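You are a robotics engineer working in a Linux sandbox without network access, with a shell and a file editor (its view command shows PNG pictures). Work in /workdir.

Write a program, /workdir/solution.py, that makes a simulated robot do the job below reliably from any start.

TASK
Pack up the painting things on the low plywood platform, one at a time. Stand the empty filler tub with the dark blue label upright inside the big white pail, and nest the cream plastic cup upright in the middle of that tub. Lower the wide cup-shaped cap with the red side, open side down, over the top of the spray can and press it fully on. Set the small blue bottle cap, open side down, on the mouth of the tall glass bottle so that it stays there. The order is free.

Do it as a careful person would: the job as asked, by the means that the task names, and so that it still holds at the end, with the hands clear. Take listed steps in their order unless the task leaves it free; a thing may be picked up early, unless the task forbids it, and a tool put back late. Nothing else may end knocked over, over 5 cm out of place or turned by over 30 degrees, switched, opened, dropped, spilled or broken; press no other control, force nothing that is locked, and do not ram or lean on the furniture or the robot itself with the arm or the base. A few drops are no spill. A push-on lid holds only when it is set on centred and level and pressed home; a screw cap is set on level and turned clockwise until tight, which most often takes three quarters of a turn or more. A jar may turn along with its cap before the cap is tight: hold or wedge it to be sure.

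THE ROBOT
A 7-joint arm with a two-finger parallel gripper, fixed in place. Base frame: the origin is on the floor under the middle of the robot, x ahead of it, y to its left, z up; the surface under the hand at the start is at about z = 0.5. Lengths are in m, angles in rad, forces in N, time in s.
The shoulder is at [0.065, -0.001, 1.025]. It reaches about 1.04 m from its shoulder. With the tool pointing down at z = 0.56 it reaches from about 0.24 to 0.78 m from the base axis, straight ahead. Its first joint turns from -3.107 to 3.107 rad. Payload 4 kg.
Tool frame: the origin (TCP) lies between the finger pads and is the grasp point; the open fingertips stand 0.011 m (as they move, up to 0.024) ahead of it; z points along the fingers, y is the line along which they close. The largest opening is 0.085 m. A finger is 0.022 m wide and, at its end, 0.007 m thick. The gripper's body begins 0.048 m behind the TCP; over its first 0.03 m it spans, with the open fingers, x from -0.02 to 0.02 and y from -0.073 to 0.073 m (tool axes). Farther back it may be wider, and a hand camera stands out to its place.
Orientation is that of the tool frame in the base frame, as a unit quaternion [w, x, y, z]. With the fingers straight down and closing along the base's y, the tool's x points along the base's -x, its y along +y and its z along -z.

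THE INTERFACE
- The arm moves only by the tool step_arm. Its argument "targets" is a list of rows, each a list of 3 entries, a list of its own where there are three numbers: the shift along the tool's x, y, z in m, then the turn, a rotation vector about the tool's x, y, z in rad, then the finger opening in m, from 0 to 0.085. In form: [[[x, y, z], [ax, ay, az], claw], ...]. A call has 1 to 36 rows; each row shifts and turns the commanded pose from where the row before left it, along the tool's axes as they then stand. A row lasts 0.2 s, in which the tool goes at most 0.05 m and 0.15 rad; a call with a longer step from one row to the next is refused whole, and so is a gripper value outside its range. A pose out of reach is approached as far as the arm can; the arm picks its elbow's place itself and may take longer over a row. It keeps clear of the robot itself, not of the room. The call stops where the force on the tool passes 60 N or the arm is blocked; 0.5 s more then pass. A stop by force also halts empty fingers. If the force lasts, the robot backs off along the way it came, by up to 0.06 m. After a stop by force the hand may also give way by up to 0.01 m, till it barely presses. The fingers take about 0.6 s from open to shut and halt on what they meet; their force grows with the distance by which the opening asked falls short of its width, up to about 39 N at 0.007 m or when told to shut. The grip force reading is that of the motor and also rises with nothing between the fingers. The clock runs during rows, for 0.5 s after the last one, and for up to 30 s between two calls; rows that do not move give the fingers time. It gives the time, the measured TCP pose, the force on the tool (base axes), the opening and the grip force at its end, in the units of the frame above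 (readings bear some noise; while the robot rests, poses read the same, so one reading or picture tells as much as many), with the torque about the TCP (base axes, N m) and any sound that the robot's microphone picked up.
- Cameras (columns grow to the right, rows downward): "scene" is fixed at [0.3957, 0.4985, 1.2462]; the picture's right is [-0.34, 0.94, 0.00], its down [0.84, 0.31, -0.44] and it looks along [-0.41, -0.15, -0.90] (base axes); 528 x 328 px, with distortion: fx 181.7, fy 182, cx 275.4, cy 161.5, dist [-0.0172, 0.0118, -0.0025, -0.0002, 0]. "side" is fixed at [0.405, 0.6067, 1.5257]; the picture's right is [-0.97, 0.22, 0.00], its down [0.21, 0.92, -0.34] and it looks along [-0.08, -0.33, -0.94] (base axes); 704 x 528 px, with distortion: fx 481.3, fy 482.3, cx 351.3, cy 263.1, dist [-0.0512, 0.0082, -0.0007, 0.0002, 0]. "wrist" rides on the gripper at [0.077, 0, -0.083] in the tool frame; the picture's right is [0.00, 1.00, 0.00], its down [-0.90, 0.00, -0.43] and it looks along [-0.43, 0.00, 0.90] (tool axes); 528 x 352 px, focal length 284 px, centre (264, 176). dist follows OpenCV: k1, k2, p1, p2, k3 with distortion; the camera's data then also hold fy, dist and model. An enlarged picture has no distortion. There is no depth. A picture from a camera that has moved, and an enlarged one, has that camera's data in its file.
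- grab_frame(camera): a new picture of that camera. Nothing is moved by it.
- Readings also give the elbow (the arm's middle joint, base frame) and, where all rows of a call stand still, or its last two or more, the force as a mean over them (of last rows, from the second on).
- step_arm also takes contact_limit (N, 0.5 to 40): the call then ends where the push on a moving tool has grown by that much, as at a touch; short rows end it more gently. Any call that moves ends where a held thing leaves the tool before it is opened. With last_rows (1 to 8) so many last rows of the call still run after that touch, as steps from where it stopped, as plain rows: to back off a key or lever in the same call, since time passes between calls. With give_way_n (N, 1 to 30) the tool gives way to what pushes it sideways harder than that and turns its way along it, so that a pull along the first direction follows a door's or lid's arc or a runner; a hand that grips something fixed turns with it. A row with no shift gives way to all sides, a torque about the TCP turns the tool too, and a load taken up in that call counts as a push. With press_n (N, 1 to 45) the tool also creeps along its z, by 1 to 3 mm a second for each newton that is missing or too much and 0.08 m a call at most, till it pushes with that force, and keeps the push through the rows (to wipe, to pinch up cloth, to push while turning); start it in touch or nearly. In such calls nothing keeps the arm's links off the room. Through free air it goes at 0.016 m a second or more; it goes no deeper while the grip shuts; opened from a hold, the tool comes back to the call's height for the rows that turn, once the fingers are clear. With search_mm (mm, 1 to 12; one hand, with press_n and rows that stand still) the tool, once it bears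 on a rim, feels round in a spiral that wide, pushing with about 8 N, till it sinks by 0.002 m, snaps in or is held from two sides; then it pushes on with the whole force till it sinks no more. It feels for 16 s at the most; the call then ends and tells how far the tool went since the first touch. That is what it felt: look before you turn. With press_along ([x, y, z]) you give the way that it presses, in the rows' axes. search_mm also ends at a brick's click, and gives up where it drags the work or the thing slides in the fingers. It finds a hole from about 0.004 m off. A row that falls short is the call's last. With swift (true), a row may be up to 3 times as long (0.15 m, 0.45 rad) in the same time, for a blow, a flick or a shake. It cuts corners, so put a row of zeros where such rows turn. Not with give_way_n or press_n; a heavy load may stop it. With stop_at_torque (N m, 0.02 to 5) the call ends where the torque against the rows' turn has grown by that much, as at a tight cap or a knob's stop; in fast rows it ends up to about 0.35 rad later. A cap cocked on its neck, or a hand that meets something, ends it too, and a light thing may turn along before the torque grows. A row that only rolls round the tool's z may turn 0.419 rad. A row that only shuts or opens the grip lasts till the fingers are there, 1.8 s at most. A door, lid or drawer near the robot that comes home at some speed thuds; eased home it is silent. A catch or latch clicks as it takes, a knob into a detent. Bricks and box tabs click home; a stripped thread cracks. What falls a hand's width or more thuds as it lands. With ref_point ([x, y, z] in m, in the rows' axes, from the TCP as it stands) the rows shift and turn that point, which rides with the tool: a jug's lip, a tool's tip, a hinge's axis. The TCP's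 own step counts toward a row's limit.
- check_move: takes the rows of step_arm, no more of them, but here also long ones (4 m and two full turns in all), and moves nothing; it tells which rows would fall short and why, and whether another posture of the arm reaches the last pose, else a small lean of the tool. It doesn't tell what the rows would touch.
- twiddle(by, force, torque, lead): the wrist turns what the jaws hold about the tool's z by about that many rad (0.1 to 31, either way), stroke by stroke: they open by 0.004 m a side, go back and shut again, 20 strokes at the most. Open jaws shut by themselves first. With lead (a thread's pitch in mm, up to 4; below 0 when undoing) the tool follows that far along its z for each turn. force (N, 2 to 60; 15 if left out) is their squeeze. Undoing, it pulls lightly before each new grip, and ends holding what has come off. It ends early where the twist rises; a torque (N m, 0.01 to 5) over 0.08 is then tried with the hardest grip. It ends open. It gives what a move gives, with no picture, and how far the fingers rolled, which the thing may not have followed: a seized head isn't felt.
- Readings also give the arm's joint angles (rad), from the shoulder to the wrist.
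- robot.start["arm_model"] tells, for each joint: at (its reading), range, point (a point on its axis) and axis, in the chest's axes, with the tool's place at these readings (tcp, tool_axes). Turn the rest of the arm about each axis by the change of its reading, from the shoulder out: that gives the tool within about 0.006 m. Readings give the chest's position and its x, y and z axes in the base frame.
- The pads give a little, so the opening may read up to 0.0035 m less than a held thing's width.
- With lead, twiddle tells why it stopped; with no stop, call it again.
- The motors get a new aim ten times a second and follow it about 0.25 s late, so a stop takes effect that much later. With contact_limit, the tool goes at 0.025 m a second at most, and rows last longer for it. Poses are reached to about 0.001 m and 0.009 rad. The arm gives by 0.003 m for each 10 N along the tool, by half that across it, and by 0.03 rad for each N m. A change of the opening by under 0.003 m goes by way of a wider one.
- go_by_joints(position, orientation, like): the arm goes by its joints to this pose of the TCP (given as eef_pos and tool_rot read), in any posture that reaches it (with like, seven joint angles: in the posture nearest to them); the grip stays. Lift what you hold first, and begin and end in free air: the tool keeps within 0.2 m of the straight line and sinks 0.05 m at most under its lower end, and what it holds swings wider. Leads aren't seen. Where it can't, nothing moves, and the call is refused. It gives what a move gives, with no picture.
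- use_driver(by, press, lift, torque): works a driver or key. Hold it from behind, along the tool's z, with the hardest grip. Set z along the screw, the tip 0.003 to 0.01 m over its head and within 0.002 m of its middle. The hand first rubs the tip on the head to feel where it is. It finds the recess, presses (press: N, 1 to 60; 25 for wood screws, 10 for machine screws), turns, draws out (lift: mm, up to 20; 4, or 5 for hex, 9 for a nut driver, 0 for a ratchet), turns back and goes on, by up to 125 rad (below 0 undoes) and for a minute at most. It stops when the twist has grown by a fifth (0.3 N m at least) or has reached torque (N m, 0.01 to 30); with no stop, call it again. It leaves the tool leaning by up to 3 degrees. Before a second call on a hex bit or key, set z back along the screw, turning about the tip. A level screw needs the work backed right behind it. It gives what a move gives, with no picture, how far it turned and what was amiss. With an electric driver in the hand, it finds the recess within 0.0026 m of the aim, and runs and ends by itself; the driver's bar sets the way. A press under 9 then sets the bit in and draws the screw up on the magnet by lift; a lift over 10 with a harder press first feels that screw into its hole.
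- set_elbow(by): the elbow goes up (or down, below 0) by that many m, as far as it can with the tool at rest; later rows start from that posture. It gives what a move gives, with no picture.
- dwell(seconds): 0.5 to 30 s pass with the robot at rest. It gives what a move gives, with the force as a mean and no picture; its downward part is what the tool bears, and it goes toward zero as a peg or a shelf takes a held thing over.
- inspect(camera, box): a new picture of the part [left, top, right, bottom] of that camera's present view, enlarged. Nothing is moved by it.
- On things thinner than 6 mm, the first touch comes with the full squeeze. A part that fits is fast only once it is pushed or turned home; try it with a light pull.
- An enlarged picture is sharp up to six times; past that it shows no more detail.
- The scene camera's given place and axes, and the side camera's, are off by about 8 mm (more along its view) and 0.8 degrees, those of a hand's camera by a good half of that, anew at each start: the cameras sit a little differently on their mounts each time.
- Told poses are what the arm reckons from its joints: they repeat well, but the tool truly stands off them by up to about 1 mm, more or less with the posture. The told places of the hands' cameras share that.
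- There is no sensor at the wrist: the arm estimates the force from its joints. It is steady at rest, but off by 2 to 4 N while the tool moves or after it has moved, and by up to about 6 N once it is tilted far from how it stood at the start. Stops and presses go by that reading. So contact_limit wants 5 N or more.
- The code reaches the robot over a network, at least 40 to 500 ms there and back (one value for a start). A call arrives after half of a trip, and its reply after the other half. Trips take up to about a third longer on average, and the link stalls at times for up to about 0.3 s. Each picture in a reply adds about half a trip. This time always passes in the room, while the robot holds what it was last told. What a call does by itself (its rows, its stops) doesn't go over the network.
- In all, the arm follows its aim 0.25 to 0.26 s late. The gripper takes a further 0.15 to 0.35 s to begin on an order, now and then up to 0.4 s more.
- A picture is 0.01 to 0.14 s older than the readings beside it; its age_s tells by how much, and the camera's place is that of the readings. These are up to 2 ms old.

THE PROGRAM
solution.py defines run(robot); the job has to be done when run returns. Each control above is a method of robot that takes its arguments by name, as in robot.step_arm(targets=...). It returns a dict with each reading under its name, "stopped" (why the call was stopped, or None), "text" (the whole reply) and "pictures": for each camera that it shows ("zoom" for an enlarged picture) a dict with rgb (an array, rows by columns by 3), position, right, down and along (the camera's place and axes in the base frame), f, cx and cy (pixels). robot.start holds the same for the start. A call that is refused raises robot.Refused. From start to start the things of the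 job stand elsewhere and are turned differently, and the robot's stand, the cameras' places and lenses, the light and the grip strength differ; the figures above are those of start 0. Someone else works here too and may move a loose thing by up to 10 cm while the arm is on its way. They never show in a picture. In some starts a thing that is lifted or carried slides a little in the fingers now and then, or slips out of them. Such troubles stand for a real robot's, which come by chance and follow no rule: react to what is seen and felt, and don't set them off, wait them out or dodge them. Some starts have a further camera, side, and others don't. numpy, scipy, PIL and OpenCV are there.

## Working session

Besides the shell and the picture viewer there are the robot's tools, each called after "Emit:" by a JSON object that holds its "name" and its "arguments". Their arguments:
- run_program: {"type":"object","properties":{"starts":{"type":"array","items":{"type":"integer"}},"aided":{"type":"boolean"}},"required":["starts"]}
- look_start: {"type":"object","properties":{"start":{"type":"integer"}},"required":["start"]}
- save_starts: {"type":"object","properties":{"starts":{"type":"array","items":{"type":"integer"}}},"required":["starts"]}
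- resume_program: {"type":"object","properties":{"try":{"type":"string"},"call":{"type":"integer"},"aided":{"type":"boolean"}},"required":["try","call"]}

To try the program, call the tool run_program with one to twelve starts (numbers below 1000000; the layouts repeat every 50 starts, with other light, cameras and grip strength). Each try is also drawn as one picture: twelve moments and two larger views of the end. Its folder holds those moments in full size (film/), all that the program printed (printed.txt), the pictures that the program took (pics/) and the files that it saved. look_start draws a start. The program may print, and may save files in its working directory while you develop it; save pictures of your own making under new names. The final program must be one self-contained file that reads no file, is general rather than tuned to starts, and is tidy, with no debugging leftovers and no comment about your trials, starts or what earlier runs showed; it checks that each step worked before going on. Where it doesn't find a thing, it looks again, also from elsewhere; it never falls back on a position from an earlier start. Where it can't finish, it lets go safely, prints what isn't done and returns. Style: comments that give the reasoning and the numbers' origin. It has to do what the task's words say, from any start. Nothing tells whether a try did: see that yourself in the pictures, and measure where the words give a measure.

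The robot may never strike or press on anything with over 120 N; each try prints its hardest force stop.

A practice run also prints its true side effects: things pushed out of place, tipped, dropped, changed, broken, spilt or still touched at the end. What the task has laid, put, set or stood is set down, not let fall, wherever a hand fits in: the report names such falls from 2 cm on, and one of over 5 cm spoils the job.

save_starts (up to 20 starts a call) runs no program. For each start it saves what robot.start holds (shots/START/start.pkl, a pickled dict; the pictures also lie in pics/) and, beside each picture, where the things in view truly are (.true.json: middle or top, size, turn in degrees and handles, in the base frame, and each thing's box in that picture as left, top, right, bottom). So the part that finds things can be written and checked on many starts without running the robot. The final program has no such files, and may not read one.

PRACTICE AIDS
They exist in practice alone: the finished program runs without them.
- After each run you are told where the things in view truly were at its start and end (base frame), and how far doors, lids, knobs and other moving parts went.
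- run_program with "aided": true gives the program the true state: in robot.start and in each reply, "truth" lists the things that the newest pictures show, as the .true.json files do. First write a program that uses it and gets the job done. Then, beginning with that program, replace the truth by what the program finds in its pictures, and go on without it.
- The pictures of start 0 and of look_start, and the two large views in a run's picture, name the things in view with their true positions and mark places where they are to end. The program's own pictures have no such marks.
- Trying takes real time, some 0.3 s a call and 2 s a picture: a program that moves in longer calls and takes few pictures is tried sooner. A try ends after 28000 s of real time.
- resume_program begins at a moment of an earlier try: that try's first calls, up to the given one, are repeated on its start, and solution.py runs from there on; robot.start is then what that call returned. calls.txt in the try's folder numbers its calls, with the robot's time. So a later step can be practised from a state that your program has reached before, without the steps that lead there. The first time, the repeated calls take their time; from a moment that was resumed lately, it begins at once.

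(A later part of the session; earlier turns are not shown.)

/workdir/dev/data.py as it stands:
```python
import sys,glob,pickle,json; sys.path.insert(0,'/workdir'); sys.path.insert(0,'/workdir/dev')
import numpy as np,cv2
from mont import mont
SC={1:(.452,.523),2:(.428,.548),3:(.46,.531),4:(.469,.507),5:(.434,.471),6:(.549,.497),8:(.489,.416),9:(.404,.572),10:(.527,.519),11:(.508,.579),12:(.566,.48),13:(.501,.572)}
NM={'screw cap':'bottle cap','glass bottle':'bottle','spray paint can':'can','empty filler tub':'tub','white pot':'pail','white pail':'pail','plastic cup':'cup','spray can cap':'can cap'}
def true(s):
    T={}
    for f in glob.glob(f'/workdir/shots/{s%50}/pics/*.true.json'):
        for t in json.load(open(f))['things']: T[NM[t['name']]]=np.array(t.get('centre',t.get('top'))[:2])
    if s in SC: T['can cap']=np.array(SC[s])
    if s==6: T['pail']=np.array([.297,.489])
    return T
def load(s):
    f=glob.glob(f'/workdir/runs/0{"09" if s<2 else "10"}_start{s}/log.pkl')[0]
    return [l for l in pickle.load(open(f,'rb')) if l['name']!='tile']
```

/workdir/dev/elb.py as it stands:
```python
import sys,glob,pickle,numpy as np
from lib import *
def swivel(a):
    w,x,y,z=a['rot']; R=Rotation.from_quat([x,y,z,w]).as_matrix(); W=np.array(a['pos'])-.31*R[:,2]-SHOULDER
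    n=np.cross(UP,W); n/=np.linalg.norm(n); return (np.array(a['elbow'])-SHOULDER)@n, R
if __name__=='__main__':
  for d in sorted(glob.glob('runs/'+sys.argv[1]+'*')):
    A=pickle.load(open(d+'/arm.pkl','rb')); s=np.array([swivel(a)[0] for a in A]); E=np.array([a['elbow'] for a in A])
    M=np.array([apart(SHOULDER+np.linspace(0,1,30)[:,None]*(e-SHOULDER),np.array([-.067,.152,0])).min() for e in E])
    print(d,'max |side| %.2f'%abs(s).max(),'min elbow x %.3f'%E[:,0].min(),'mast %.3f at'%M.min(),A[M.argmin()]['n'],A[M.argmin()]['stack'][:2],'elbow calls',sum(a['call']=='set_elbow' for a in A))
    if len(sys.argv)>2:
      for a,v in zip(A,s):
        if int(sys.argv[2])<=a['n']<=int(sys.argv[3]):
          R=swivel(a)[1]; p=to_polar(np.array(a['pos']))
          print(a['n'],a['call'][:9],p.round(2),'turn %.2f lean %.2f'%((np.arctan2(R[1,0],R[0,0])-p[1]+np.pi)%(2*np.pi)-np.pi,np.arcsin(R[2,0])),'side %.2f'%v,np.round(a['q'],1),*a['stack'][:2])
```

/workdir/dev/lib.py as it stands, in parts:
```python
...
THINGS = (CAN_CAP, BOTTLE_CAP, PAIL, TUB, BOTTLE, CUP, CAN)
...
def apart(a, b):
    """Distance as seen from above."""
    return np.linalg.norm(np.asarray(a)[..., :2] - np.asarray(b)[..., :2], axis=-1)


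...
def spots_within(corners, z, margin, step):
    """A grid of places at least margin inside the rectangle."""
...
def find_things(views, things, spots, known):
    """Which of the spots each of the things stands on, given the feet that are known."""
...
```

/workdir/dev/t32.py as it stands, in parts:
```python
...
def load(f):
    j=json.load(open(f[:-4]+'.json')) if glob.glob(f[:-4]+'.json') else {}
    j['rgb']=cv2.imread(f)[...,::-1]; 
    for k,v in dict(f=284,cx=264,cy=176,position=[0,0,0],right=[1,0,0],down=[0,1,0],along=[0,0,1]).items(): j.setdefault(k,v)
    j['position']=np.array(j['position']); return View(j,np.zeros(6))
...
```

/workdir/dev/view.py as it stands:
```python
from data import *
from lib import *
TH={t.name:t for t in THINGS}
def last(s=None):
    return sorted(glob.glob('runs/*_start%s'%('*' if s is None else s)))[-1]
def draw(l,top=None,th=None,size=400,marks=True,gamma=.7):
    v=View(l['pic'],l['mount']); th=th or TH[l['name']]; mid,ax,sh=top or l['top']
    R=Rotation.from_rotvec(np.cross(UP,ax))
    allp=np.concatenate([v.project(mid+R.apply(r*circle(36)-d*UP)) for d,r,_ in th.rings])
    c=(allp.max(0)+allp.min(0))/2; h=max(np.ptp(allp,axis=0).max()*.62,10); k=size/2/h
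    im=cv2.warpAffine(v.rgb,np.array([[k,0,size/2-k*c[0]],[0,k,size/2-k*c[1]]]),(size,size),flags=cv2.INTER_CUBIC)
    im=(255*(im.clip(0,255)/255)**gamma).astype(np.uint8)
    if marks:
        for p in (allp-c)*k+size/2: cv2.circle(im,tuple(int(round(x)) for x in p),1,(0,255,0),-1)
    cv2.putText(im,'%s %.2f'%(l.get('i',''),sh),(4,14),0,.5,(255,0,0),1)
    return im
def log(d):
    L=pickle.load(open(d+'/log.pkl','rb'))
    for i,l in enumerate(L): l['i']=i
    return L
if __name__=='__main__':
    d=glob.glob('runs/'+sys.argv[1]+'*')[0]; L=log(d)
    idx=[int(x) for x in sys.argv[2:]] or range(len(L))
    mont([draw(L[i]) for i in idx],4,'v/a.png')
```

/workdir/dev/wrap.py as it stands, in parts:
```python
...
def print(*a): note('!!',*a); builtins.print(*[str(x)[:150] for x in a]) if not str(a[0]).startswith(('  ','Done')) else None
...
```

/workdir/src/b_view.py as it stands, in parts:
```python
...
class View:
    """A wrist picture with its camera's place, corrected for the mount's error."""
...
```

View /workdir/runs/059_start162/film.png

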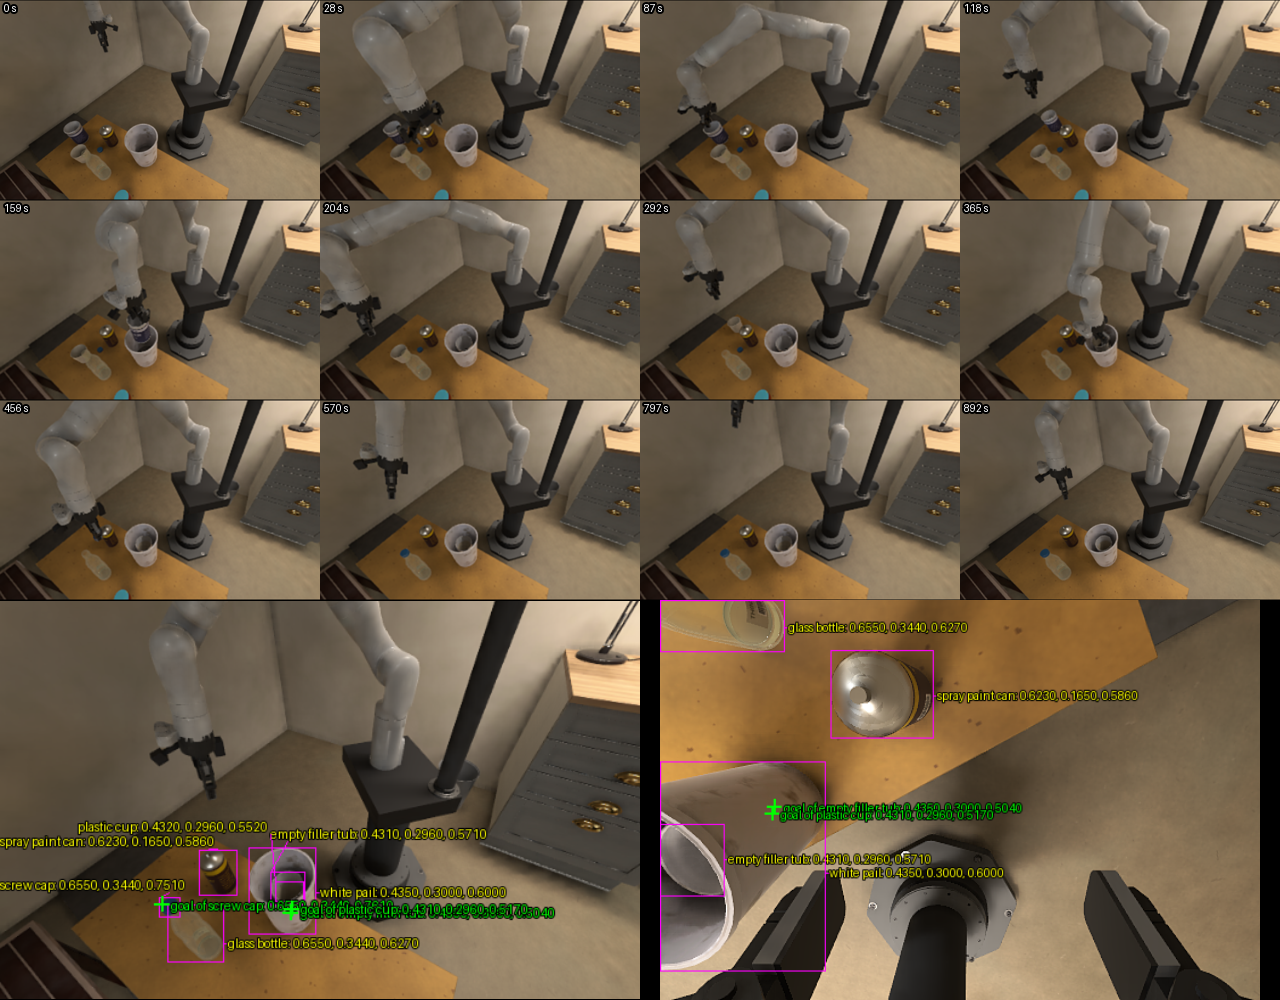

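```bash
cd /workdir && cat > dev/t34.py <<'EOF'
from view import *
import collections, lib
from multiprocessing import Pool
def one(d):
    out=[]
    S=pickle.load(open(d+'/sur.pkl','rb'))
    for k,s in enumerate(S[:4]):
        views=[View(p,s['mount']) for p in s['pics']]
        sc=lib.score
        def spy(th,feet,ev):
            v=sc(th,feet,ev); i=v.argmax(); far=apart(feet,feet[i])>.03
            out.append((th.name,v[i],v[far].max(),d[5:],k)); return v
        lib.score=spy
        lib.find_things(views,[TH[n] for n in s['things']],spots_within(s['corners'],s['level'],.005,.005),{TH[n]:f for n,f in s['known'].items()})
        lib.score=sc
    return out
if __name__=='__main__':
    D=sorted(sum([glob.glob('runs/%s_start*'%r) for r in sys.argv[1:]],[]))
    R=sum(Pool(4).map(one,D),[])
    for t in THINGS:
        r=[x for x in R if x[0]==t.name]; lo=sorted(r,key=lambda x:x[1])[:3]; hi=sorted(r,key=lambda x:-x[2])[:2]
        print(t.name,len(r),'thr',t.least_score,'med %.2f'%np.median([x[1] for x in r]),'low',[('%.2f'%x[1],x[3],x[4]) for x in lo],'2nd',['%.2f'%x[2] for x in hi],'min gap %.2f'%min(x[1]-x[2] for x in r))
    S=collections.defaultdict(list)
    for d in D:
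        for l in log(d): S[(l['name'],l['args'][1],len(l['args'])>2)].append(round(l['top'][2],2))
    for k in sorted(S): v=sorted(S[k]); print(k,len(v),v[:9],'thr',TH[k[0]].least_share)
EOF
python3 dev/t34.py 045 054 059; python3 dev/elb.py 059 | awk '{print $10}' | sort | head -3
```

```text
spray can's cap 116 thr 0.55 med 1.07 low [('0.94', '059_start168', 0), ('0.95', '059_start168', 1), ('0.95', '045_start72', 1)] 2nd ['0.30', '0.30'] min gap 0.71
bottle cap 95 thr 0.45 med 1.00 low [('0.71', '059_start204', 1), ('0.72', '059_start204', 0), ('0.73', '059_start204', 2)] 2nd ['0.17', '0.16'] min gap 0.62
pail 116 thr 0.45 med 0.93 low [('0.73', '054_start79', 2), ('0.73', '054_start79', 0), ('0.74', '045_start79', 2)] 2nd ['0.34', '0.33'] min gap 0.47
tub 35 thr 0.45 med 0.82 low [('0.63', '045_start72', 0), ('0.71', '054_start69', 0), ('0.72', '054_start79', 0)] 2nd ['0.29', '0.29'] min gap 0.45
glass bottle 95 thr 0.42 med 0.64 low [('0.53', '059_start162', 0), ('0.54', '059_start120', 2), ('0.54', '059_start120', 0)] 2nd ['0.31', '0.30'] min gap 0.25
cup 66 thr 0.55 med 0.83 low [('0.72', '045_start79', 0), ('0.75', '045_start79', 1), ('0.75', '054_start79', 0)] 2nd ['0.35', '0.35'] min gap 0.44
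spray can 116 thr 0.3 med 0.61 low [('0.41', '045_start51', 0), ('0.43', '045_start51', 3), ('0.43', '045_start75', 0)] 2nd ['0.22', '0.21'] min gap 0.27
('bottle cap', 0.005, False) 31 [0.87, 0.91, 0.96, 0.96, 0.99, 1.0, 1.0, 1.0, 1.0] thr 0.75
('bottle cap', 0.008, True) 157 [0.9, 0.91, 0.91, 0.93, 0.93, 0.94, 0.96, 0.96, 0.96] thr 0.75
('bottle cap', 0.015, False) 31 [0.92, 0.96, 0.96, 0.98, 0.98, 0.98, 0.99, 0.99, 1.0] thr 0.75
('bottle cap', 0.015, True) 58 [0.97, 0.97, 0.98, 0.98, 0.98, 0.98, 0.98, 0.98, 0.99] thr 0.75
('cup', 0.005, False) 44 [0.1, 0.12, 0.47, 0.49, 0.51, 0.51, 0.52, 0.53, 0.53] thr 0.35
('cup', 0.005, True) 2 [0.12, 0.22] thr 0.35
('cup', 0.008, True) 155 [0.56, 0.58, 0.59, 0.6, 0.6, 0.61, 0.62, 0.62, 0.62] thr 0.35
('cup', 0.015, False) 44 [0.59, 0.59, 0.59, 0.6, 0.6, 0.6, 0.61, 0.61, 0.61] thr 0.35
('glass bottle', 0.002, False) 40 [0.94, 0.99, 0.99, 0.99, 1.0, 1.0, 1.0, 1.0, 1.0] thr 0.7
('glass bottle', 0.015, False) 40 [0.91, 0.92, 0.92, 0.93, 0.93, 0.93, 0.94, 0.96, 0.96] thr 0.7
('pail', 0.025, False) 29 [0.69, 0.71, 0.72, 0.72, 0.72, 0.72, 0.73, 0.73, 0.74] thr 0.45
('spray can', 0.002, False) 45 [0.71, 0.78, 0.8, 0.81, 0.81, 0.81, 0.83, 0.84, 0.84] thr 0.5
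('spray can', 0.015, False) 45 [0.67, 0.72, 0.72, 0.73, 0.74, 0.77, 0.79, 0.8, 0.8] thr 0.5
("spray can's cap", 0.005, False) 50 [0.6, 0.6, 0.62, 0.63, 0.67, 0.69, 0.73, 0.83, 0.88] thr 0.5
("spray can's cap", 0.008, True) 147 [0.77, 0.77, 0.79, 0.79, 0.79, 0.82, 0.84, 0.84, 0.86] thr 0.5
("spray can's cap", 0.015, False) 32 [0.39, 0.41, 1.0, 1.0, 1.0, 1.0, 1.0, 1.0, 1.0] thr 0.5
("spray can's cap", 0.015, True) 64 [0.0, 0.0, 0.0, 0.0, 0.0, 0.4, 0.51, 0.54, 0.94] thr 0.5
('tub', 0.005, False) 42 [0.03, 0.1, 0.1, 0.1, 0.11, 0.13, 0.44, 0.48, 0.5] thr 0.33
('tub', 0.005, True) 6 [0.03, 0.09, 0.11, 0.13, 0.14, 0.17] thr 0.33
('tub', 0.008, True) 140 [0.5, 0.53, 0.53, 0.54, 0.56, 0.56, 0.56, 0.58, 0.59] thr 0.33
('tub', 0.015, False) 42 [0.7, 0.76, 0.77, 0.78, 0.78, 0.79, 0.8, 0.8, 0.8] thr 0.33
('tub', 0.025, False) 145 [0.51, 0.56, 0.56, 0.57, 0.59, 0.59, 0.6, 0.6, 0.61] thr 0.33
0.158
0.165
0.171
```

```bash
cd /workdir && cat src/a_head.py && cat dev/build.sh && wc -l src/*
```

```text
"""Pack up the painting things: tub into the pail, cup into the tub, and a cap
each on the spray can and on the glass bottle.

All seeing is done with the wrist camera. Its mount is first calibrated on the
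specks in the plywood; the things are then found by colour and shape, and
measured again from close by right before the hand goes to them.
Lengths are in m, angles in rad, forces in N.
"""
import itertools
from contextlib import suppress
from dataclasses import dataclass

import cv2
import numpy as np
from scipy.optimize import least_squares
from scipy.spatial import cKDTree
from scipy.spatial.transform import Rotation

UP = np.array([0.0, 0.0, 1.0])


class Setback(Exception):
    """A step did not go as it should; the message says how."""


# ---------------------------------------------------------------- the things

@dataclass(frozen=True)
class Thing:
    """A body of revolution. Sizes are measured in calibrated wrist pictures."""
    name: str
    profile: tuple      # its outline, as (height, radius) from the foot up
    bands: tuple        # (height, paint) where its side shows a telling colour
    face: tuple         # (height, paint) of what it shows from above
    least_score: float  # for being found: midway between its own score and bare places'
    rings: tuple        # its edges: (depth under its top, radius, 1 if facing up to 0 if outward)
    least_share: float  # of its outline that must show these edges, likewise

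    @property
    def height(self):
        return self.profile[-1][0]

    @property
    def width(self):
        return max(r for _, r in self.profile)

    def radius(self, height):
        return np.interp(height, *zip(*self.profile))


PAIL = Thing("pail", profile=((0, .062), (.19, .074), (.2, .078)),
             bands=((.06, "stained"), (.15, "stained")), face=(.2, "white"), least_score=.45,
             rings=((.001, .0715, 1), (0, .0777, 1)), least_share=.45)
TUB = Thing("tub", profile=((0, .039), (.135, .042)),
            bands=((.03, "navy"), (.055, "navy"), (.08, "navy")), face=(.135, "white"), least_score=.45,
            rings=((0, .0387, 1), (.001, .0419, 1)), least_share=.33)
CUP = Thing("cup", profile=((0, .029), (.085, .037)),
            bands=((.025, "cream"), (.06, "cream")), face=(.085, "cream"), least_score=.55,
            rings=((0, .0362, 1), (0, .0374, 1)), least_share=.35)
CAN = Thing("spray can", profile=((0, .033), (.137, .033), (.158, .015), (.16, .006), (.172, .006)),
            bands=((.03, "brown"), (.09, "brown"), (.12, "yellow")), face=(.14, "silver"), least_score=.3,
            rings=((0, .006, 1), (.035, .033, 1)), least_share=.5)
CAN_CAP = Thing("spray can's cap", profile=((0, .033), (.05, .0315)),
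                bands=((.025, "red"),), face=(.05, "turquoise"), least_score=.55,
                rings=((0, .0311, 1),), least_share=.5)
BOTTLE = Thing("glass bottle", profile=((0, .03), (.15, .03), (.19, .025), (.225, .014), (.254, .014)),
               bands=((.02, "glass"), (.07, "glass"), (.12, "glass")), face=(.15, "glass"), least_score=.42,
               rings=((.022, .0094, 1), (.085, .027, 1)), least_share=.7)
BOTTLE_CAP = Thing("bottle cap", profile=((0, .016), (.014, .016)),
                   bands=(), face=(.014, "blue"), least_score=.45,
                   rings=((0, .01443, 1), (.001, .01543, .5), (.014, .01543, 0)), least_share=.75)

# The most telling colours come first: what is found no longer confuses the rest.
THINGS = (CAN_CAP, BOTTLE_CAP, PAIL, TUB, BOTTLE, CUP, CAN)

# A colour is (log R/G, log G/B, log brightness), each less the plywood's in the
# same picture, which cancels cast and exposure. Given are the median over the
# surface and about 1.5 times its spread.
PAINTS = {
    "white": ((-.26, -.60, -.1), (.06, .08, 1.2)),
    "stained": ((-.17, -.50, 0.), (.09, .16, .6)),
    "navy": ((-.18, -.80, -.8), (.10, .15, .6)),
    "cream": ((-.17, -.41, -.2), (.06, .08, 1.0)),
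    "brown": ((.11, -.33, -1.1), (.14, .20, .4)),
    "yellow": ((-.06, 1.0, -.15), (.12, .50, .5)),
    "silver": ((-.24, -.51, .1), (.08, .12, .8)),
    "red": ((.63, .14, -.9), (.22, .35, .5)),
    "turquoise": ((-.97, -.71, .34), (.20, .12, .3)),
    "blue": ((-.80, -.92, -.4), (.25, .14, .35)),
    "glass": ((-.17, -.32, .14), (.06, .10, .25)),
}


def circle(count):
    """Unit vectors all round, level."""
    turn = np.arange(count) * 2 * np.pi / count
    return np.c_[np.cos(turn), np.sin(turn), np.zeros(count)]


def apart(a, b):
    """Distance as seen from above."""
    return np.linalg.norm(np.asarray(a)[..., :2] - np.asarray(b)[..., :2], axis=-1)

cd /workdir; cat src/[a-z]_*.py > dev/lib.py; cat dev/lib.py $1 > solution.py
  103 src/a_head.py
   72 src/b_view.py
   60 src/c_calib.py
  111 src/d_find.py
  100 src/e_fit.py
  138 src/f_arm.py
   62 src/g_plan.py
  532 src/h_job.py
 1178 total
```

```bash
cd /workdir && cat src/h_job.py
```

```text
# ------------------------------------------------------------------- the job

@dataclass(frozen=True)
class Grip:
    free: float     # the opening that leaves the thing free
    hold: float     # the opening asked to hold it; 0 is the full squeeze
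    bite: float     # how far the fingertips reach past its top


# The tub is as wide as the open hand, and no finger fits between cup and tub, so
# both are held from inside: the fingers' backs, 0.013 out from the pads, are spread
# a few mm past the wall. The cup is held only just behind their tapered tips, so as
# to reach far into the tub.
GRIPS = {
    TUB: Grip(0.03, 0.057, 0.021),
    CUP: Grip(0.03, 0.048, 0.017),
    CAN_CAP: Grip(OPEN, 0.0, 0.026),
    BOTTLE_CAP: Grip(0.046, 0.0, 0.0115),
}

# What each thing goes on or in, and how high its foot then is over that one's foot.
SEATS = {
    TUB: (PAIL, 0.004),
    CUP: (TUB, 0.0055),
    BOTTLE_CAP: (BOTTLE, 0.2442),
    CAN_CAP: (CAN, 0.144),
}


LOOK_DOWN = 0.4     # the lean with which the tilted camera looks about straight down
PEER = 0.15         # lean enough to see what is under it; more, low down, swings the elbow out
AFAR = 0.11         # extra height for a first look
ATTEMPTS = 4        # for each thing in each round

# (radius, z, bearings) of the hand for looking over the quarter ahead and to the left.
SWEEPS = ((0.45, 1.12, (0.0, 0.47, 0.93, 1.4)), (0.62, 0.92, (-0.15, 0.25, 0.65, 1.05, 1.45)))

# (radius, z, turn, lean) of the hand over the platform. Turning the camera about the
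# upright shows its shift on the mount; leaning it, its height.
CALIBRATION_POSES = ((.53, .92, 0, .8), (.58, .86, -1.5, 0), (.62, .86, 0, 0),
                     (.58, .86, 1.5, 0), (.52, .86, 2.6, 0))


def grip_offset(thing, yaw, lean, shift=0.0):
    """From the middle of the thing's top to the TCP that holds it; shift moves the
    pads sideways along it, toward yaw."""
    grip = GRIPS[thing]
    pads = fingertip(grip.hold or 2 * thing.width) - grip.bite / 2
    # A leaning finger, 0.022 wide, dips one corner.
    return ((0.011 * abs(np.sin(lean)) - grip.bite / 2) * UP
            - pads * tool_axes(yaw, lean)[:, 2] + shift * tool_axes(yaw, 0)[:, 0])


class Job:
    def __init__(self, robot):
        self.arm = Arm(robot)
        self.level = 0.5            # the platform's top, until it is measured
        self.corners = None         # the platform's outline
        self.feet = {}              # where things stand
        self.placed = set()
        self.held = None            # the thing in the hand ...
        self.hold = None            # ... and its Top, in the tool frame
        self.bias = 0.0             # how much too high it measures there
        self.cup_gap = 0.0          # between the nested cup and the tub's floor
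        self.pressed = False        # whether the spray can's cap is pressed home

    # ---- looking

    def sweep(self, radius, z, bearings):
        """Pictures from above, on an arc round the robot."""
        if to_polar(self.arm.place)[1] > np.mean(bearings):
            bearings = bearings[::-1]
        self.rise()
        self.arm.opening = OPEN
        views = []
        for bearing in bearings:
            self.arm.travel(from_polar(radius, bearing, z), bearing, LOOK_DOWN)
            views.append(self.arm.look())
        return views

    def prepare(self):
        """Find the platform and calibrate the camera on it."""
        arm, views = self.arm, []
        for sweep in SWEEPS:
            with suppress(Setback):
                views += self.sweep(*sweep)
                bearing = to_polar(np.r_[platform_outline(views, self.level).mean(0), 0])[1]
                for radius, z, turn, lean in CALIBRATION_POSES:
                    arm.travel(from_polar(radius, bearing, z), bearing + turn, lean)
                    views.append(arm.look())
                arm.mount, self.level = calibrate(views)
                self.corners = platform_outline(views, self.level)
                return
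        raise Setback("the platform is not seen well enough to calibrate the camera on it")

    def survey(self):
        """Look afresh where things stand, and from more places while one is missing."""
        capped = {SEATS[cap][0] for cap in self.placed & {CAN_CAP, BOTTLE_CAP}}
        known = {base: self.feet[base] for base in capped}
        sought = [thing for thing in THINGS if thing not in self.placed | capped]
        spots, views = spots_within(self.corners, self.level, 0.005, 0.005), []
        for sweep in SWEEPS:
            views += self.sweep(*sweep)
            found = find_things(views, sought, spots, known)
            if len(found) == len(sought):
                break
        # A thing to be packed that is not found has left its place; the others may
        # just look different with something on them, and are measured before use.
        for thing in SEATS.keys() - self.placed:
            self.feet.pop(thing, None)
        self.feet.update(found)
        if TUB in self.placed and apart(self.feet[PAIL], self.feet[TUB]) > 0.02:
            self.feet[TUB] = self.seat_of(TUB)      # it has gone along with the pail

    def top_of(self, thing):
        if thing not in self.feet:
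            raise Setback(f"the {thing.name} is not to be seen")
        return self.feet[thing] + thing.height * UP

    def measure(self, thing, reach, rise=0.0):
        """Measure a standing thing from where the camera is; gives its top. From close by,
        2 mm of error in height spoil the fit: then the height is left free by rise."""
        middle = self.top_of(thing)
        view = self.arm.look_at(middle, thing.rings[-1][1] + reach + 0.004)
        top = measure_top(view, thing, middle, reach)
        if rise and top.share < thing.least_share:
            top = measure_top(view, thing, middle, reach, rise)
        if top.share < thing.least_share:
            raise Setback(f"the {thing.name} is not where it was")
        self.feet[thing] = np.r_[top.middle[:2], self.feet[thing][2]]
        return self.top_of(thing)

    def viewpoint(self, point, lean):
        """A yaw with which the arm can hold the camera straight over point."""
        z = self.travel_height()
        yaw = best_yaw(np.r_[point[:2], z], lambda yaw: -self.arm.camera_offset(yaw, lean) * [1, 1, 0],
                       lean, OPEN, z + AFAR, {})[1]
        if yaw is None:
            raise Setback("a place is too far away to look down on")
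        return yaw

    def sight(self, thing, yaw=None, lean=PEER):
        """Measure a standing thing from straight above."""
        top = self.top_of(thing)
        yaw = self.viewpoint(top, lean) if yaw is None else yaw
        offset = self.arm.camera_offset(yaw, lean)
        wide = thing in (PAIL, TUB)
        if wide and lean < PEER:        # an upright hand sees down at the picture's very edge
            offset *= 0.5
        # The glass shows true circles only from near its axis: begin from afar.
        self.hover(top - offset, yaw, lean, above=AFAR if thing is BOTTLE else 0)
        top = self.measure(thing, 0.025 if wide else 0.015)
        if not wide:
            self.hover(top - offset, yaw, lean)
            self.measure(thing, 0.002)

    def measure_held(self):
        """Measure the held thing; its Top in the base frame."""
        arm, thing = self.arm, self.held
        middle, axis = arm.place + arm.axes @ self.hold.middle, arm.axes @ self.hold.axis
        view = arm.look_at(middle, thing.rings[-1][1] + 0.012)
        top = measure_top(view, thing, middle, 0.008, 0.008, axis)
        if top.share < thing.least_share:
            raise Setback(f"the {thing.name} is not in the hand as it should be")
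        top.middle -= self.bias * UP
        # The thin rims of tub and cup measure a few mm off from so close: only more is a slide.
        if thing in (TUB, CUP) and np.linalg.norm(top.middle - middle) < 0.006:
            top.middle = middle
        if np.linalg.norm(top.axis - axis) < (0.08 if thing in (TUB, CUP) else 0.02):
            top.axis = axis
        self.hold = Top((top.middle - arm.place) @ arm.axes, top.axis @ arm.axes, top.share)
        return top

    def look_into_tub(self):
        """From straight above: how much lighter its rim is than what lies around it,
        and how far down its wall the cup's cream begins (None if it does not)."""
        self.sight(TUB)
        top = self.top_of(TUB)
        view = self.arm.look_at(top, 0.05)
        colours = view.colours()

        def colour(depth, radius):
            return np.median(view.sample(colours, top - depth * UP + radius * circle(36)[None])[0], 0)

        rim, depths = colour(0, 0.0403), np.arange(0.002, 0.07, 0.002)
        # Cream has 0.19 more log G/B than white (see PAINTS); half of that tells them apart.
        cream = np.array([colour(depth, 0.037)[1] > rim[1] + 0.095 for depth in depths])
        return rim[2] - colour(0, 0.047)[2], depths[cream.argmax()] if cream[-1] else None

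    def check_tub(self):
        """Inside the pail it has no room to do anything but stand."""
        self.feet[TUB] = self.seat_of(TUB)
        # The empty pail's floor shows as a circle of that size too, but is darker than the
        # wall round it. The tub's rim is three times as light (a log of 1.1) as its ground.
        if self.look_into_tub()[0] < 0.3:
            raise Setback("the tub is not to be seen in the pail")
        return True

    def check_cup(self):
        """It fills the tub's width, so inside it is upright and in the middle."""
        depth = self.look_into_tub()[1]
        if depth is None:
            raise Setback("the cup is not to be seen in the tub")
        self.cup_gap = TUB.height - SEATS[CUP][1] - CUP.height - depth
        return True

    def check_cap(self, cap):
        """Its height and tilt show from 0.08 aside, to about 2 mm and 0.05 rad."""
        seat = self.seat_of(cap) + cap.height * UP
        yaw = self.viewpoint(seat, PEER)
        aside = 0.08 * tool_axes(yaw, 0)[:, 1]
        self.hover(seat + aside - self.arm.camera_offset(yaw, PEER), yaw, PEER)
        top = measure_top(self.arm.look_at(seat, cap.width + 0.02), cap, seat, 0.015, 0.012)
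        if top.share < cap.least_share:
            raise Setback(f"the {cap.name} is not to be seen on the {SEATS[cap][0].name}")
        self.feet[cap] = top.middle - cap.height * UP
        return top.middle[2] < seat[2] + 0.0045 and top.tilt < 0.12

    def confirm(self, thing):
        """Whether the thing sits as it should. If it is there but does not, it can be
        taken from there; if it is not there at all, that is a Setback."""
        self.placed.discard(thing)
        check = {TUB: self.check_tub, CUP: self.check_cup}.get(thing)
        if check() if check else self.check_cap(thing):
            self.placed.add(thing)
        return thing in self.placed

    # ---- getting about

    def travel_height(self, thing=None):
        """Of the TCP, with the fingers and what they hold 3 cm over the bottle."""
        hanging = thing.height + 0.012 if thing else 0.0
        return self.level + BOTTLE.height + 0.03 + max(hanging, 0.03)

    def rise(self):
        top = self.travel_height(self.held)
        if self.arm.place[2] < top - 0.005:
            self.arm.move(np.r_[self.arm.place[:2], top])

    def hover(self, place, yaw, lean, above=0.0):
        self.rise()
        self.arm.travel(np.r_[place[:2], self.travel_height(self.held) + above], yaw, lean)

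    def approach(self, thing, foot, lean, shift=0.0):
        """(cost, yaw) for the hand at the thing when it stands at foot. What it then
        stands in or on is known to leave room."""
        grip = GRIPS[thing]
        others = {other: at for other, at in self.feet.items()
                  if other is not thing and apart(at, foot) > other.radius(0)}
        return best_yaw(foot + thing.height * UP, lambda yaw: grip_offset(thing, yaw, lean, shift),
                        lean, max(grip.free, grip.hold), self.travel_height(thing), others)

    def seat_of(self, thing):
        base, height = SEATS[thing]
        return self.top_of(base) + (height - base.height) * UP

    def plan(self, thing):
        """(yaw, lean, shift) to pick it, and whether it can then go straight to its seat."""
        foot = self.top_of(thing) - thing.height * UP
        shifts = (0.0, -0.005, 0.005) if thing is BOTTLE_CAP else (0.0,)
        options = sorted((3 * abs(lean) + 150 * abs(shift), lean, shift)
                         for lean in np.arange(-9, 15) * 0.05 for shift in shifts)
        least, best = np.inf, None
        for cost, lean, shift in options:
            if cost >= least:
                break
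            squeeze, yaw = self.approach(thing, foot, lean, shift)
            # It keeps its lean in the hand. Only an upright hand fits into the pail,
            # and the camera sees straight down past a cap from 0 to 0.3 only.
            fits = lean == 0 or (0 < lean < 0.31 and thing in (CAN_CAP, BOTTLE_CAP))
            seating = self.approach(thing, self.seat_of(thing), lean)[0] if fits and yaw is not None else np.inf
            # Setting it down on the way, to take it anew, is rated as a tight squeeze.
            cost += squeeze + min(seating, 1.5)
            if cost < least:
                least, best = cost, (yaw, lean, shift, seating < 3)
        if best is None:
            raise Setback(f"there is no room for the hand at the {thing.name}")
        return best

    # ---- taking and setting down

    def pick(self, thing, yaw, lean, shift):
        arm, grip = self.arm, GRIPS[thing]
        offset = grip_offset(thing, yaw, lean, shift)
        self.hover(self.top_of(thing) + offset, yaw, max(lean, 0))
        arm.grip(grip.free)
        top = self.measure(thing, 0.015)
        self.hover(top + offset, yaw, lean)
        above = (grip.bite + 0.02) * UP
        arm.move(top + offset + above, contact_limit=12)
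        top = self.measure(thing, 0.005, rise=0.004)
        arm.move(top + offset + 0.6 * above)
        arm.move(top + offset, contact_limit=10)
        arm.grip(grip.hold)
        arm.heard = ""
        # The fingers centre it between them.
        self.held, self.hold = thing, Top((top - arm.place) @ arm.axes * [1, 0, 1], UP @ arm.axes, 1.0)
        del self.feet[thing]
        # As long as it stands, its height is known: that tells the error of the measure.
        self.bias = 0.0
        self.bias = self.measure_held().middle[2] - top[2]
        arm.move(arm.place + 0.03 * UP, step=0.01)
        self.measure_held()

    def upright(self):
        """The lean with which the held thing hangs upright."""
        return np.arctan2(self.hold.axis[0], -self.hold.axis[2])

    def hand_over(self, foot, yaw, lean):
        """Where the TCP is when the middle of the held thing's foot is at foot."""
        return foot - tool_axes(yaw, lean) @ (self.hold.middle - self.held.height * self.hold.axis)

    def carry(self, foot, tip=0.0, **options):
        """Move the held thing's foot there, upright or tipped; tells how far above it ended."""
        arm, lean = self.arm, self.upright() + tip
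        place = self.hand_over(foot, arm.yaw, lean)
        arm.go(place, lean=lean, **options)
        if self.lost():
            raise Setback(f"the {self.held.name} has slipped out of the hand")
        return arm.place[2] - place[2]

    def lost(self):
        """Whether the held thing is gone. Spread fingers do not tell; its fall does."""
        return "thud" in self.arm.heard if GRIPS[self.held].hold else self.arm.reply["width"] < 0.01

    def let_go(self):
        arm, grip = self.arm, GRIPS[self.held]
        if not grip.hold:       # ease the squeeze off first, so that both pads leave it gently
            arm.grip(2 * self.held.width + 0.004)
        arm.grip(grip.free)
        self.held = None
        arm.go(arm.place + 0.04 * UP, step=0.01)

    def set_aside(self):
        """Stand the held thing on a free spot within easy reach."""
        arm, thing, lean = self.arm, self.held, self.upright()
        spots = spots_within(self.corners, self.level, 0.07, 0.02)
        room = np.min([apart(spots, foot) - other.width for other, foot in self.feet.items()], 0)
        merit = (np.minimum(room, 0.12) - 0.05 * apart(spots, arm.place)
                 - np.maximum(abs(apart(spots, SHOULDER) - 0.55) - 0.12, 0))
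        for foot in spots[np.argsort(-merit)[:30]]:
            yaw = self.approach(thing, foot, lean)[1]
            if yaw is not None:
                break
        else:
            raise Setback(f"there is no free spot for the {thing.name}")
        self.hover(self.hand_over(foot, yaw, lean), yaw, lean)
        self.carry(foot + 0.03 * UP)
        with suppress(Setback):     # however it hangs, it has to be put down
            self.measure_held()
        self.carry(foot - 0.002 * UP, contact_limit=6)
        self.let_go()
        self.feet[thing] = foot

    def fetch(self, thing):
        for _ in range(2):
            # The sweep's 5 mm are too rough where the hand passes close to a tall thing.
            for other in (BOTTLE, CAN):
                capped = any(SEATS[cap][0] is other for cap in self.placed)
                if not capped and apart(self.top_of(other), self.top_of(thing)) < 0.12:
                    self.sight(other)
            yaw, lean, shift, direct = self.plan(thing)
            self.pick(thing, yaw, lean, shift)
            if direct:
                return
            self.set_aside()
        raise Setback(f"the {thing.name} cannot be held so that it fits its place")

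    # ---- seating

    def line_up(self, gap):
        """Measure the seat, and bring the held thing in line with it, gap over its top."""
        thing, base, lean = self.held, SEATS[self.held][0], self.upright()
        yaw = self.approach(thing, self.seat_of(thing), lean)[1]
        if yaw is None or not -0.08 < lean < (0.08 if thing in (TUB, CUP) else 0.38):
            raise Setback(f"the {thing.name} is not held so that it fits its place")
        # With the same yaw for both, the camera's remaining error cancels.
        self.sight(base, yaw, max(lean, 0))
        self.hover(self.hand_over(self.top_of(base), yaw, lean), yaw, lean)
        foot = self.top_of(base) + gap * UP
        # The caps must sit closely; tub and cup go in with a centimetre to spare.
        close = 0.003 if thing in (TUB, CUP) else 0.0007
        self.measure_held()
        for _ in range(3):
            self.carry(foot, contact_limit=10)
            top = self.measure_held()
            if apart(top.middle, foot) < close and top.tilt < 0.03:
                return
        if apart(top.middle, foot) > close + 0.0013 or top.tilt > 0.06:
            raise Setback(f"the {thing.name} does not come in line with the {base.name}")

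    def stand_tub(self):
        self.line_up(0.005)
        if self.carry(self.seat_of(TUB) - 0.002 * UP, contact_limit=8) > 0.008:
            raise Setback("the tub does not go down to the pail's floor")

    def nest_cup(self):
        """The cup's rim all but fills the tub, and neither is quite round: at half of all
        turns they wedge for good. Rubbing the cup's taper down one side of the tub and
        then the other slides the tub about, and it turns itself to where they fit."""
        self.line_up(0.005)
        flush = self.top_of(TUB) - CUP.height * UP      # the cup's foot when both rims are level
        if self.carry(flush + 0.053 * UP, contact_limit=8) > 0.004:
            raise Setback("the cup does not go into the tub")
        # Across the fingers the pail leaves the hand room. Under 0.01 the tub only rocks.
        across, offsets = tool_axes(self.arm.yaw, 0)[:, 0], (0, *(0.015, -0.015) * 3, 0)
        for start, end in zip(offsets, offsets[1:]):
            self.carry(flush + 0.053 * UP + start * across)
            self.carry(flush + 0.015 * UP + end * across, step=0.01)
        # The knuckles meet the tub's rim when the cup's is 0.025 under it; the last 0.02 it
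        # slides by itself. Once inside it stays even if stuck, or it would lift the tub.
        if self.carry(flush - 0.025 * UP, contact_limit=8) > 0.028:
            raise Setback("the cup does not go down into the tub")

    def cap_bottle(self):
        """The cap has under 0.5 mm of play, less than the arm can aim. So it is tipped,
        its low side hooked over the mouth and drawn against the neck, and levelled."""
        self.line_up(0.01)
        mouth, low = self.top_of(BOTTLE), -tool_axes(self.arm.yaw, 0)[:, 0]
        self.carry(mouth + 0.0027 * low + 0.009 * UP, tip=0.3)
        self.carry(mouth + 0.0027 * low, tip=0.3, step=0.002)
        self.carry(mouth - 0.0012 * low, tip=0.3, step=0.001)
        self.carry(mouth - 0.0008 * low - 0.0025 * UP, step=0.006)
        # Aiming past the seat, only the bottle can hold it at the right height.
        self.carry(self.seat_of(BOTTLE_CAP) - 0.006 * UP, step=0.002, contact_limit=6)
        self.require_seated(0.003, 0.1)

    def cap_can(self):
        """Only set it on, where it rests 1 mm short of home. If it snaps while gripped,
        it can catch on a pad and drag the can along."""
        self.pressed = False
        self.line_up(0.005)
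        self.carry(self.seat_of(CAN_CAP) + 0.001 * UP, contact_limit=6)
        self.require_seated(0.004, 0.1)

    def require_seated(self, gap, tilt):
        cap, top = self.held, self.measure_held()
        if abs(top.middle[2] - cap.height - self.seat_of(cap)[2]) > gap or top.tilt > tilt:
            raise Setback(f"the {cap.name} does not go fully onto the {SEATS[cap][0].name}")

    def seat(self, thing):
        steps = {TUB: self.stand_tub, CUP: self.nest_cup, BOTTLE_CAP: self.cap_bottle, CAN_CAP: self.cap_can}
        steps[thing]()
        self.let_go()

    def press_home(self):
        """Press on the spray can's cap with the fingertips until it snaps. That takes about
        13 N, and each 2 mm that the arm is sent further add 4 N."""
        arm, top = self.arm, self.top_of(CAN_CAP)
        for lean in np.arange(7) * 0.05:
            yaw = self.approach(CAN_CAP, self.feet[CAN_CAP], lean)[1]
            if yaw is not None:
                break
        else:
            raise Setback("there is no room for the hand over the spray can")
        offset = -fingertip(0.02) * tool_axes(yaw, lean)[:, 2]
        self.hover(top + offset, yaw, lean)
        arm.grip(OPEN)
        arm.move(top + offset + 0.012 * UP, contact_limit=12)
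        top = self.measure(CAN_CAP, 0.005, rise=0.004)
        arm.grip(0.02)
        arm.move(top + offset + 0.008 * UP)
        resting, arm.heard = arm.reply["wrist_force"][2], ""
        arm.go(top + offset - 0.002 * UP, contact_limit=6)
        for _ in range(12):
            push = arm.reply["wrist_force"][2] - resting
            # Level and at its height, a cap that bears 30 N in silence was home already.
            self.pressed = push > (15 if "snap" in arm.heard else 30)
            if self.pressed or arm.place[2] < (top + offset)[2] - 0.006:
                break
            arm.go(arm.place - 0.002 * UP)
        arm.go(arm.place + 0.04 * UP, step=0.01)
        arm.grip(OPEN)
        if not self.pressed:
            raise Setback("the spray can's cap does not snap home")

    # ---- the whole job

    def free_hand(self):
        if self.held and not self.lost():
            self.set_aside()
        elif self.held:
            self.let_go()

    def pack(self, thing):
        """Bring the thing to its seat, beginning afresh after each setback."""
        for _ in range(ATTEMPTS):
            try:
                self.free_hand()
                if thing not in self.placed:
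                    self.survey()
                # What does not stand on the platform may be at its seat already.
                if not ((thing in self.placed or thing not in self.feet) and self.confirm(thing)):
                    self.fetch(thing)
                    self.seat(thing)
                    if not self.confirm(thing):
                        raise Setback(f"the {thing.name} does not sit as it should")
                if thing is CAN_CAP and not self.pressed:
                    self.press_home()
                return
            except Setback as trouble:
                print(f"Setback with the {thing.name}: {trouble}.")

    def withdraw(self):
        """Leave the hand empty and clear of everything."""
        with suppress(Setback):
            self.free_hand()
        if self.held:       # there was no way to a free spot: down where it is, till it touches
            self.arm.go(np.r_[self.arm.place[:2], self.level], contact_limit=6)
            self.let_go()
        with suppress(Setback):
            self.rise()

    def run(self):
        try:
            self.prepare()
            # The second round sees that all still holds, and redoes what does not.
            for thing in (*SEATS, *SEATS):
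                self.pack(thing)
        except Setback as trouble:
            print(f"Cannot begin: {trouble}.")
        self.withdraw()
        for thing, (base, _) in SEATS.items():
            done = thing in self.placed and (thing is not CAN_CAP or self.pressed)
            print(f"{'Done' if done else 'NOT done'}: {thing.name} to {base.name}.")
        if CUP in self.placed and self.cup_gap > 0.012:
            print(f"The cup is wedged in the tub about {self.cup_gap:.2f} m above its floor.")


def run(robot):
    Job(robot).run()
```

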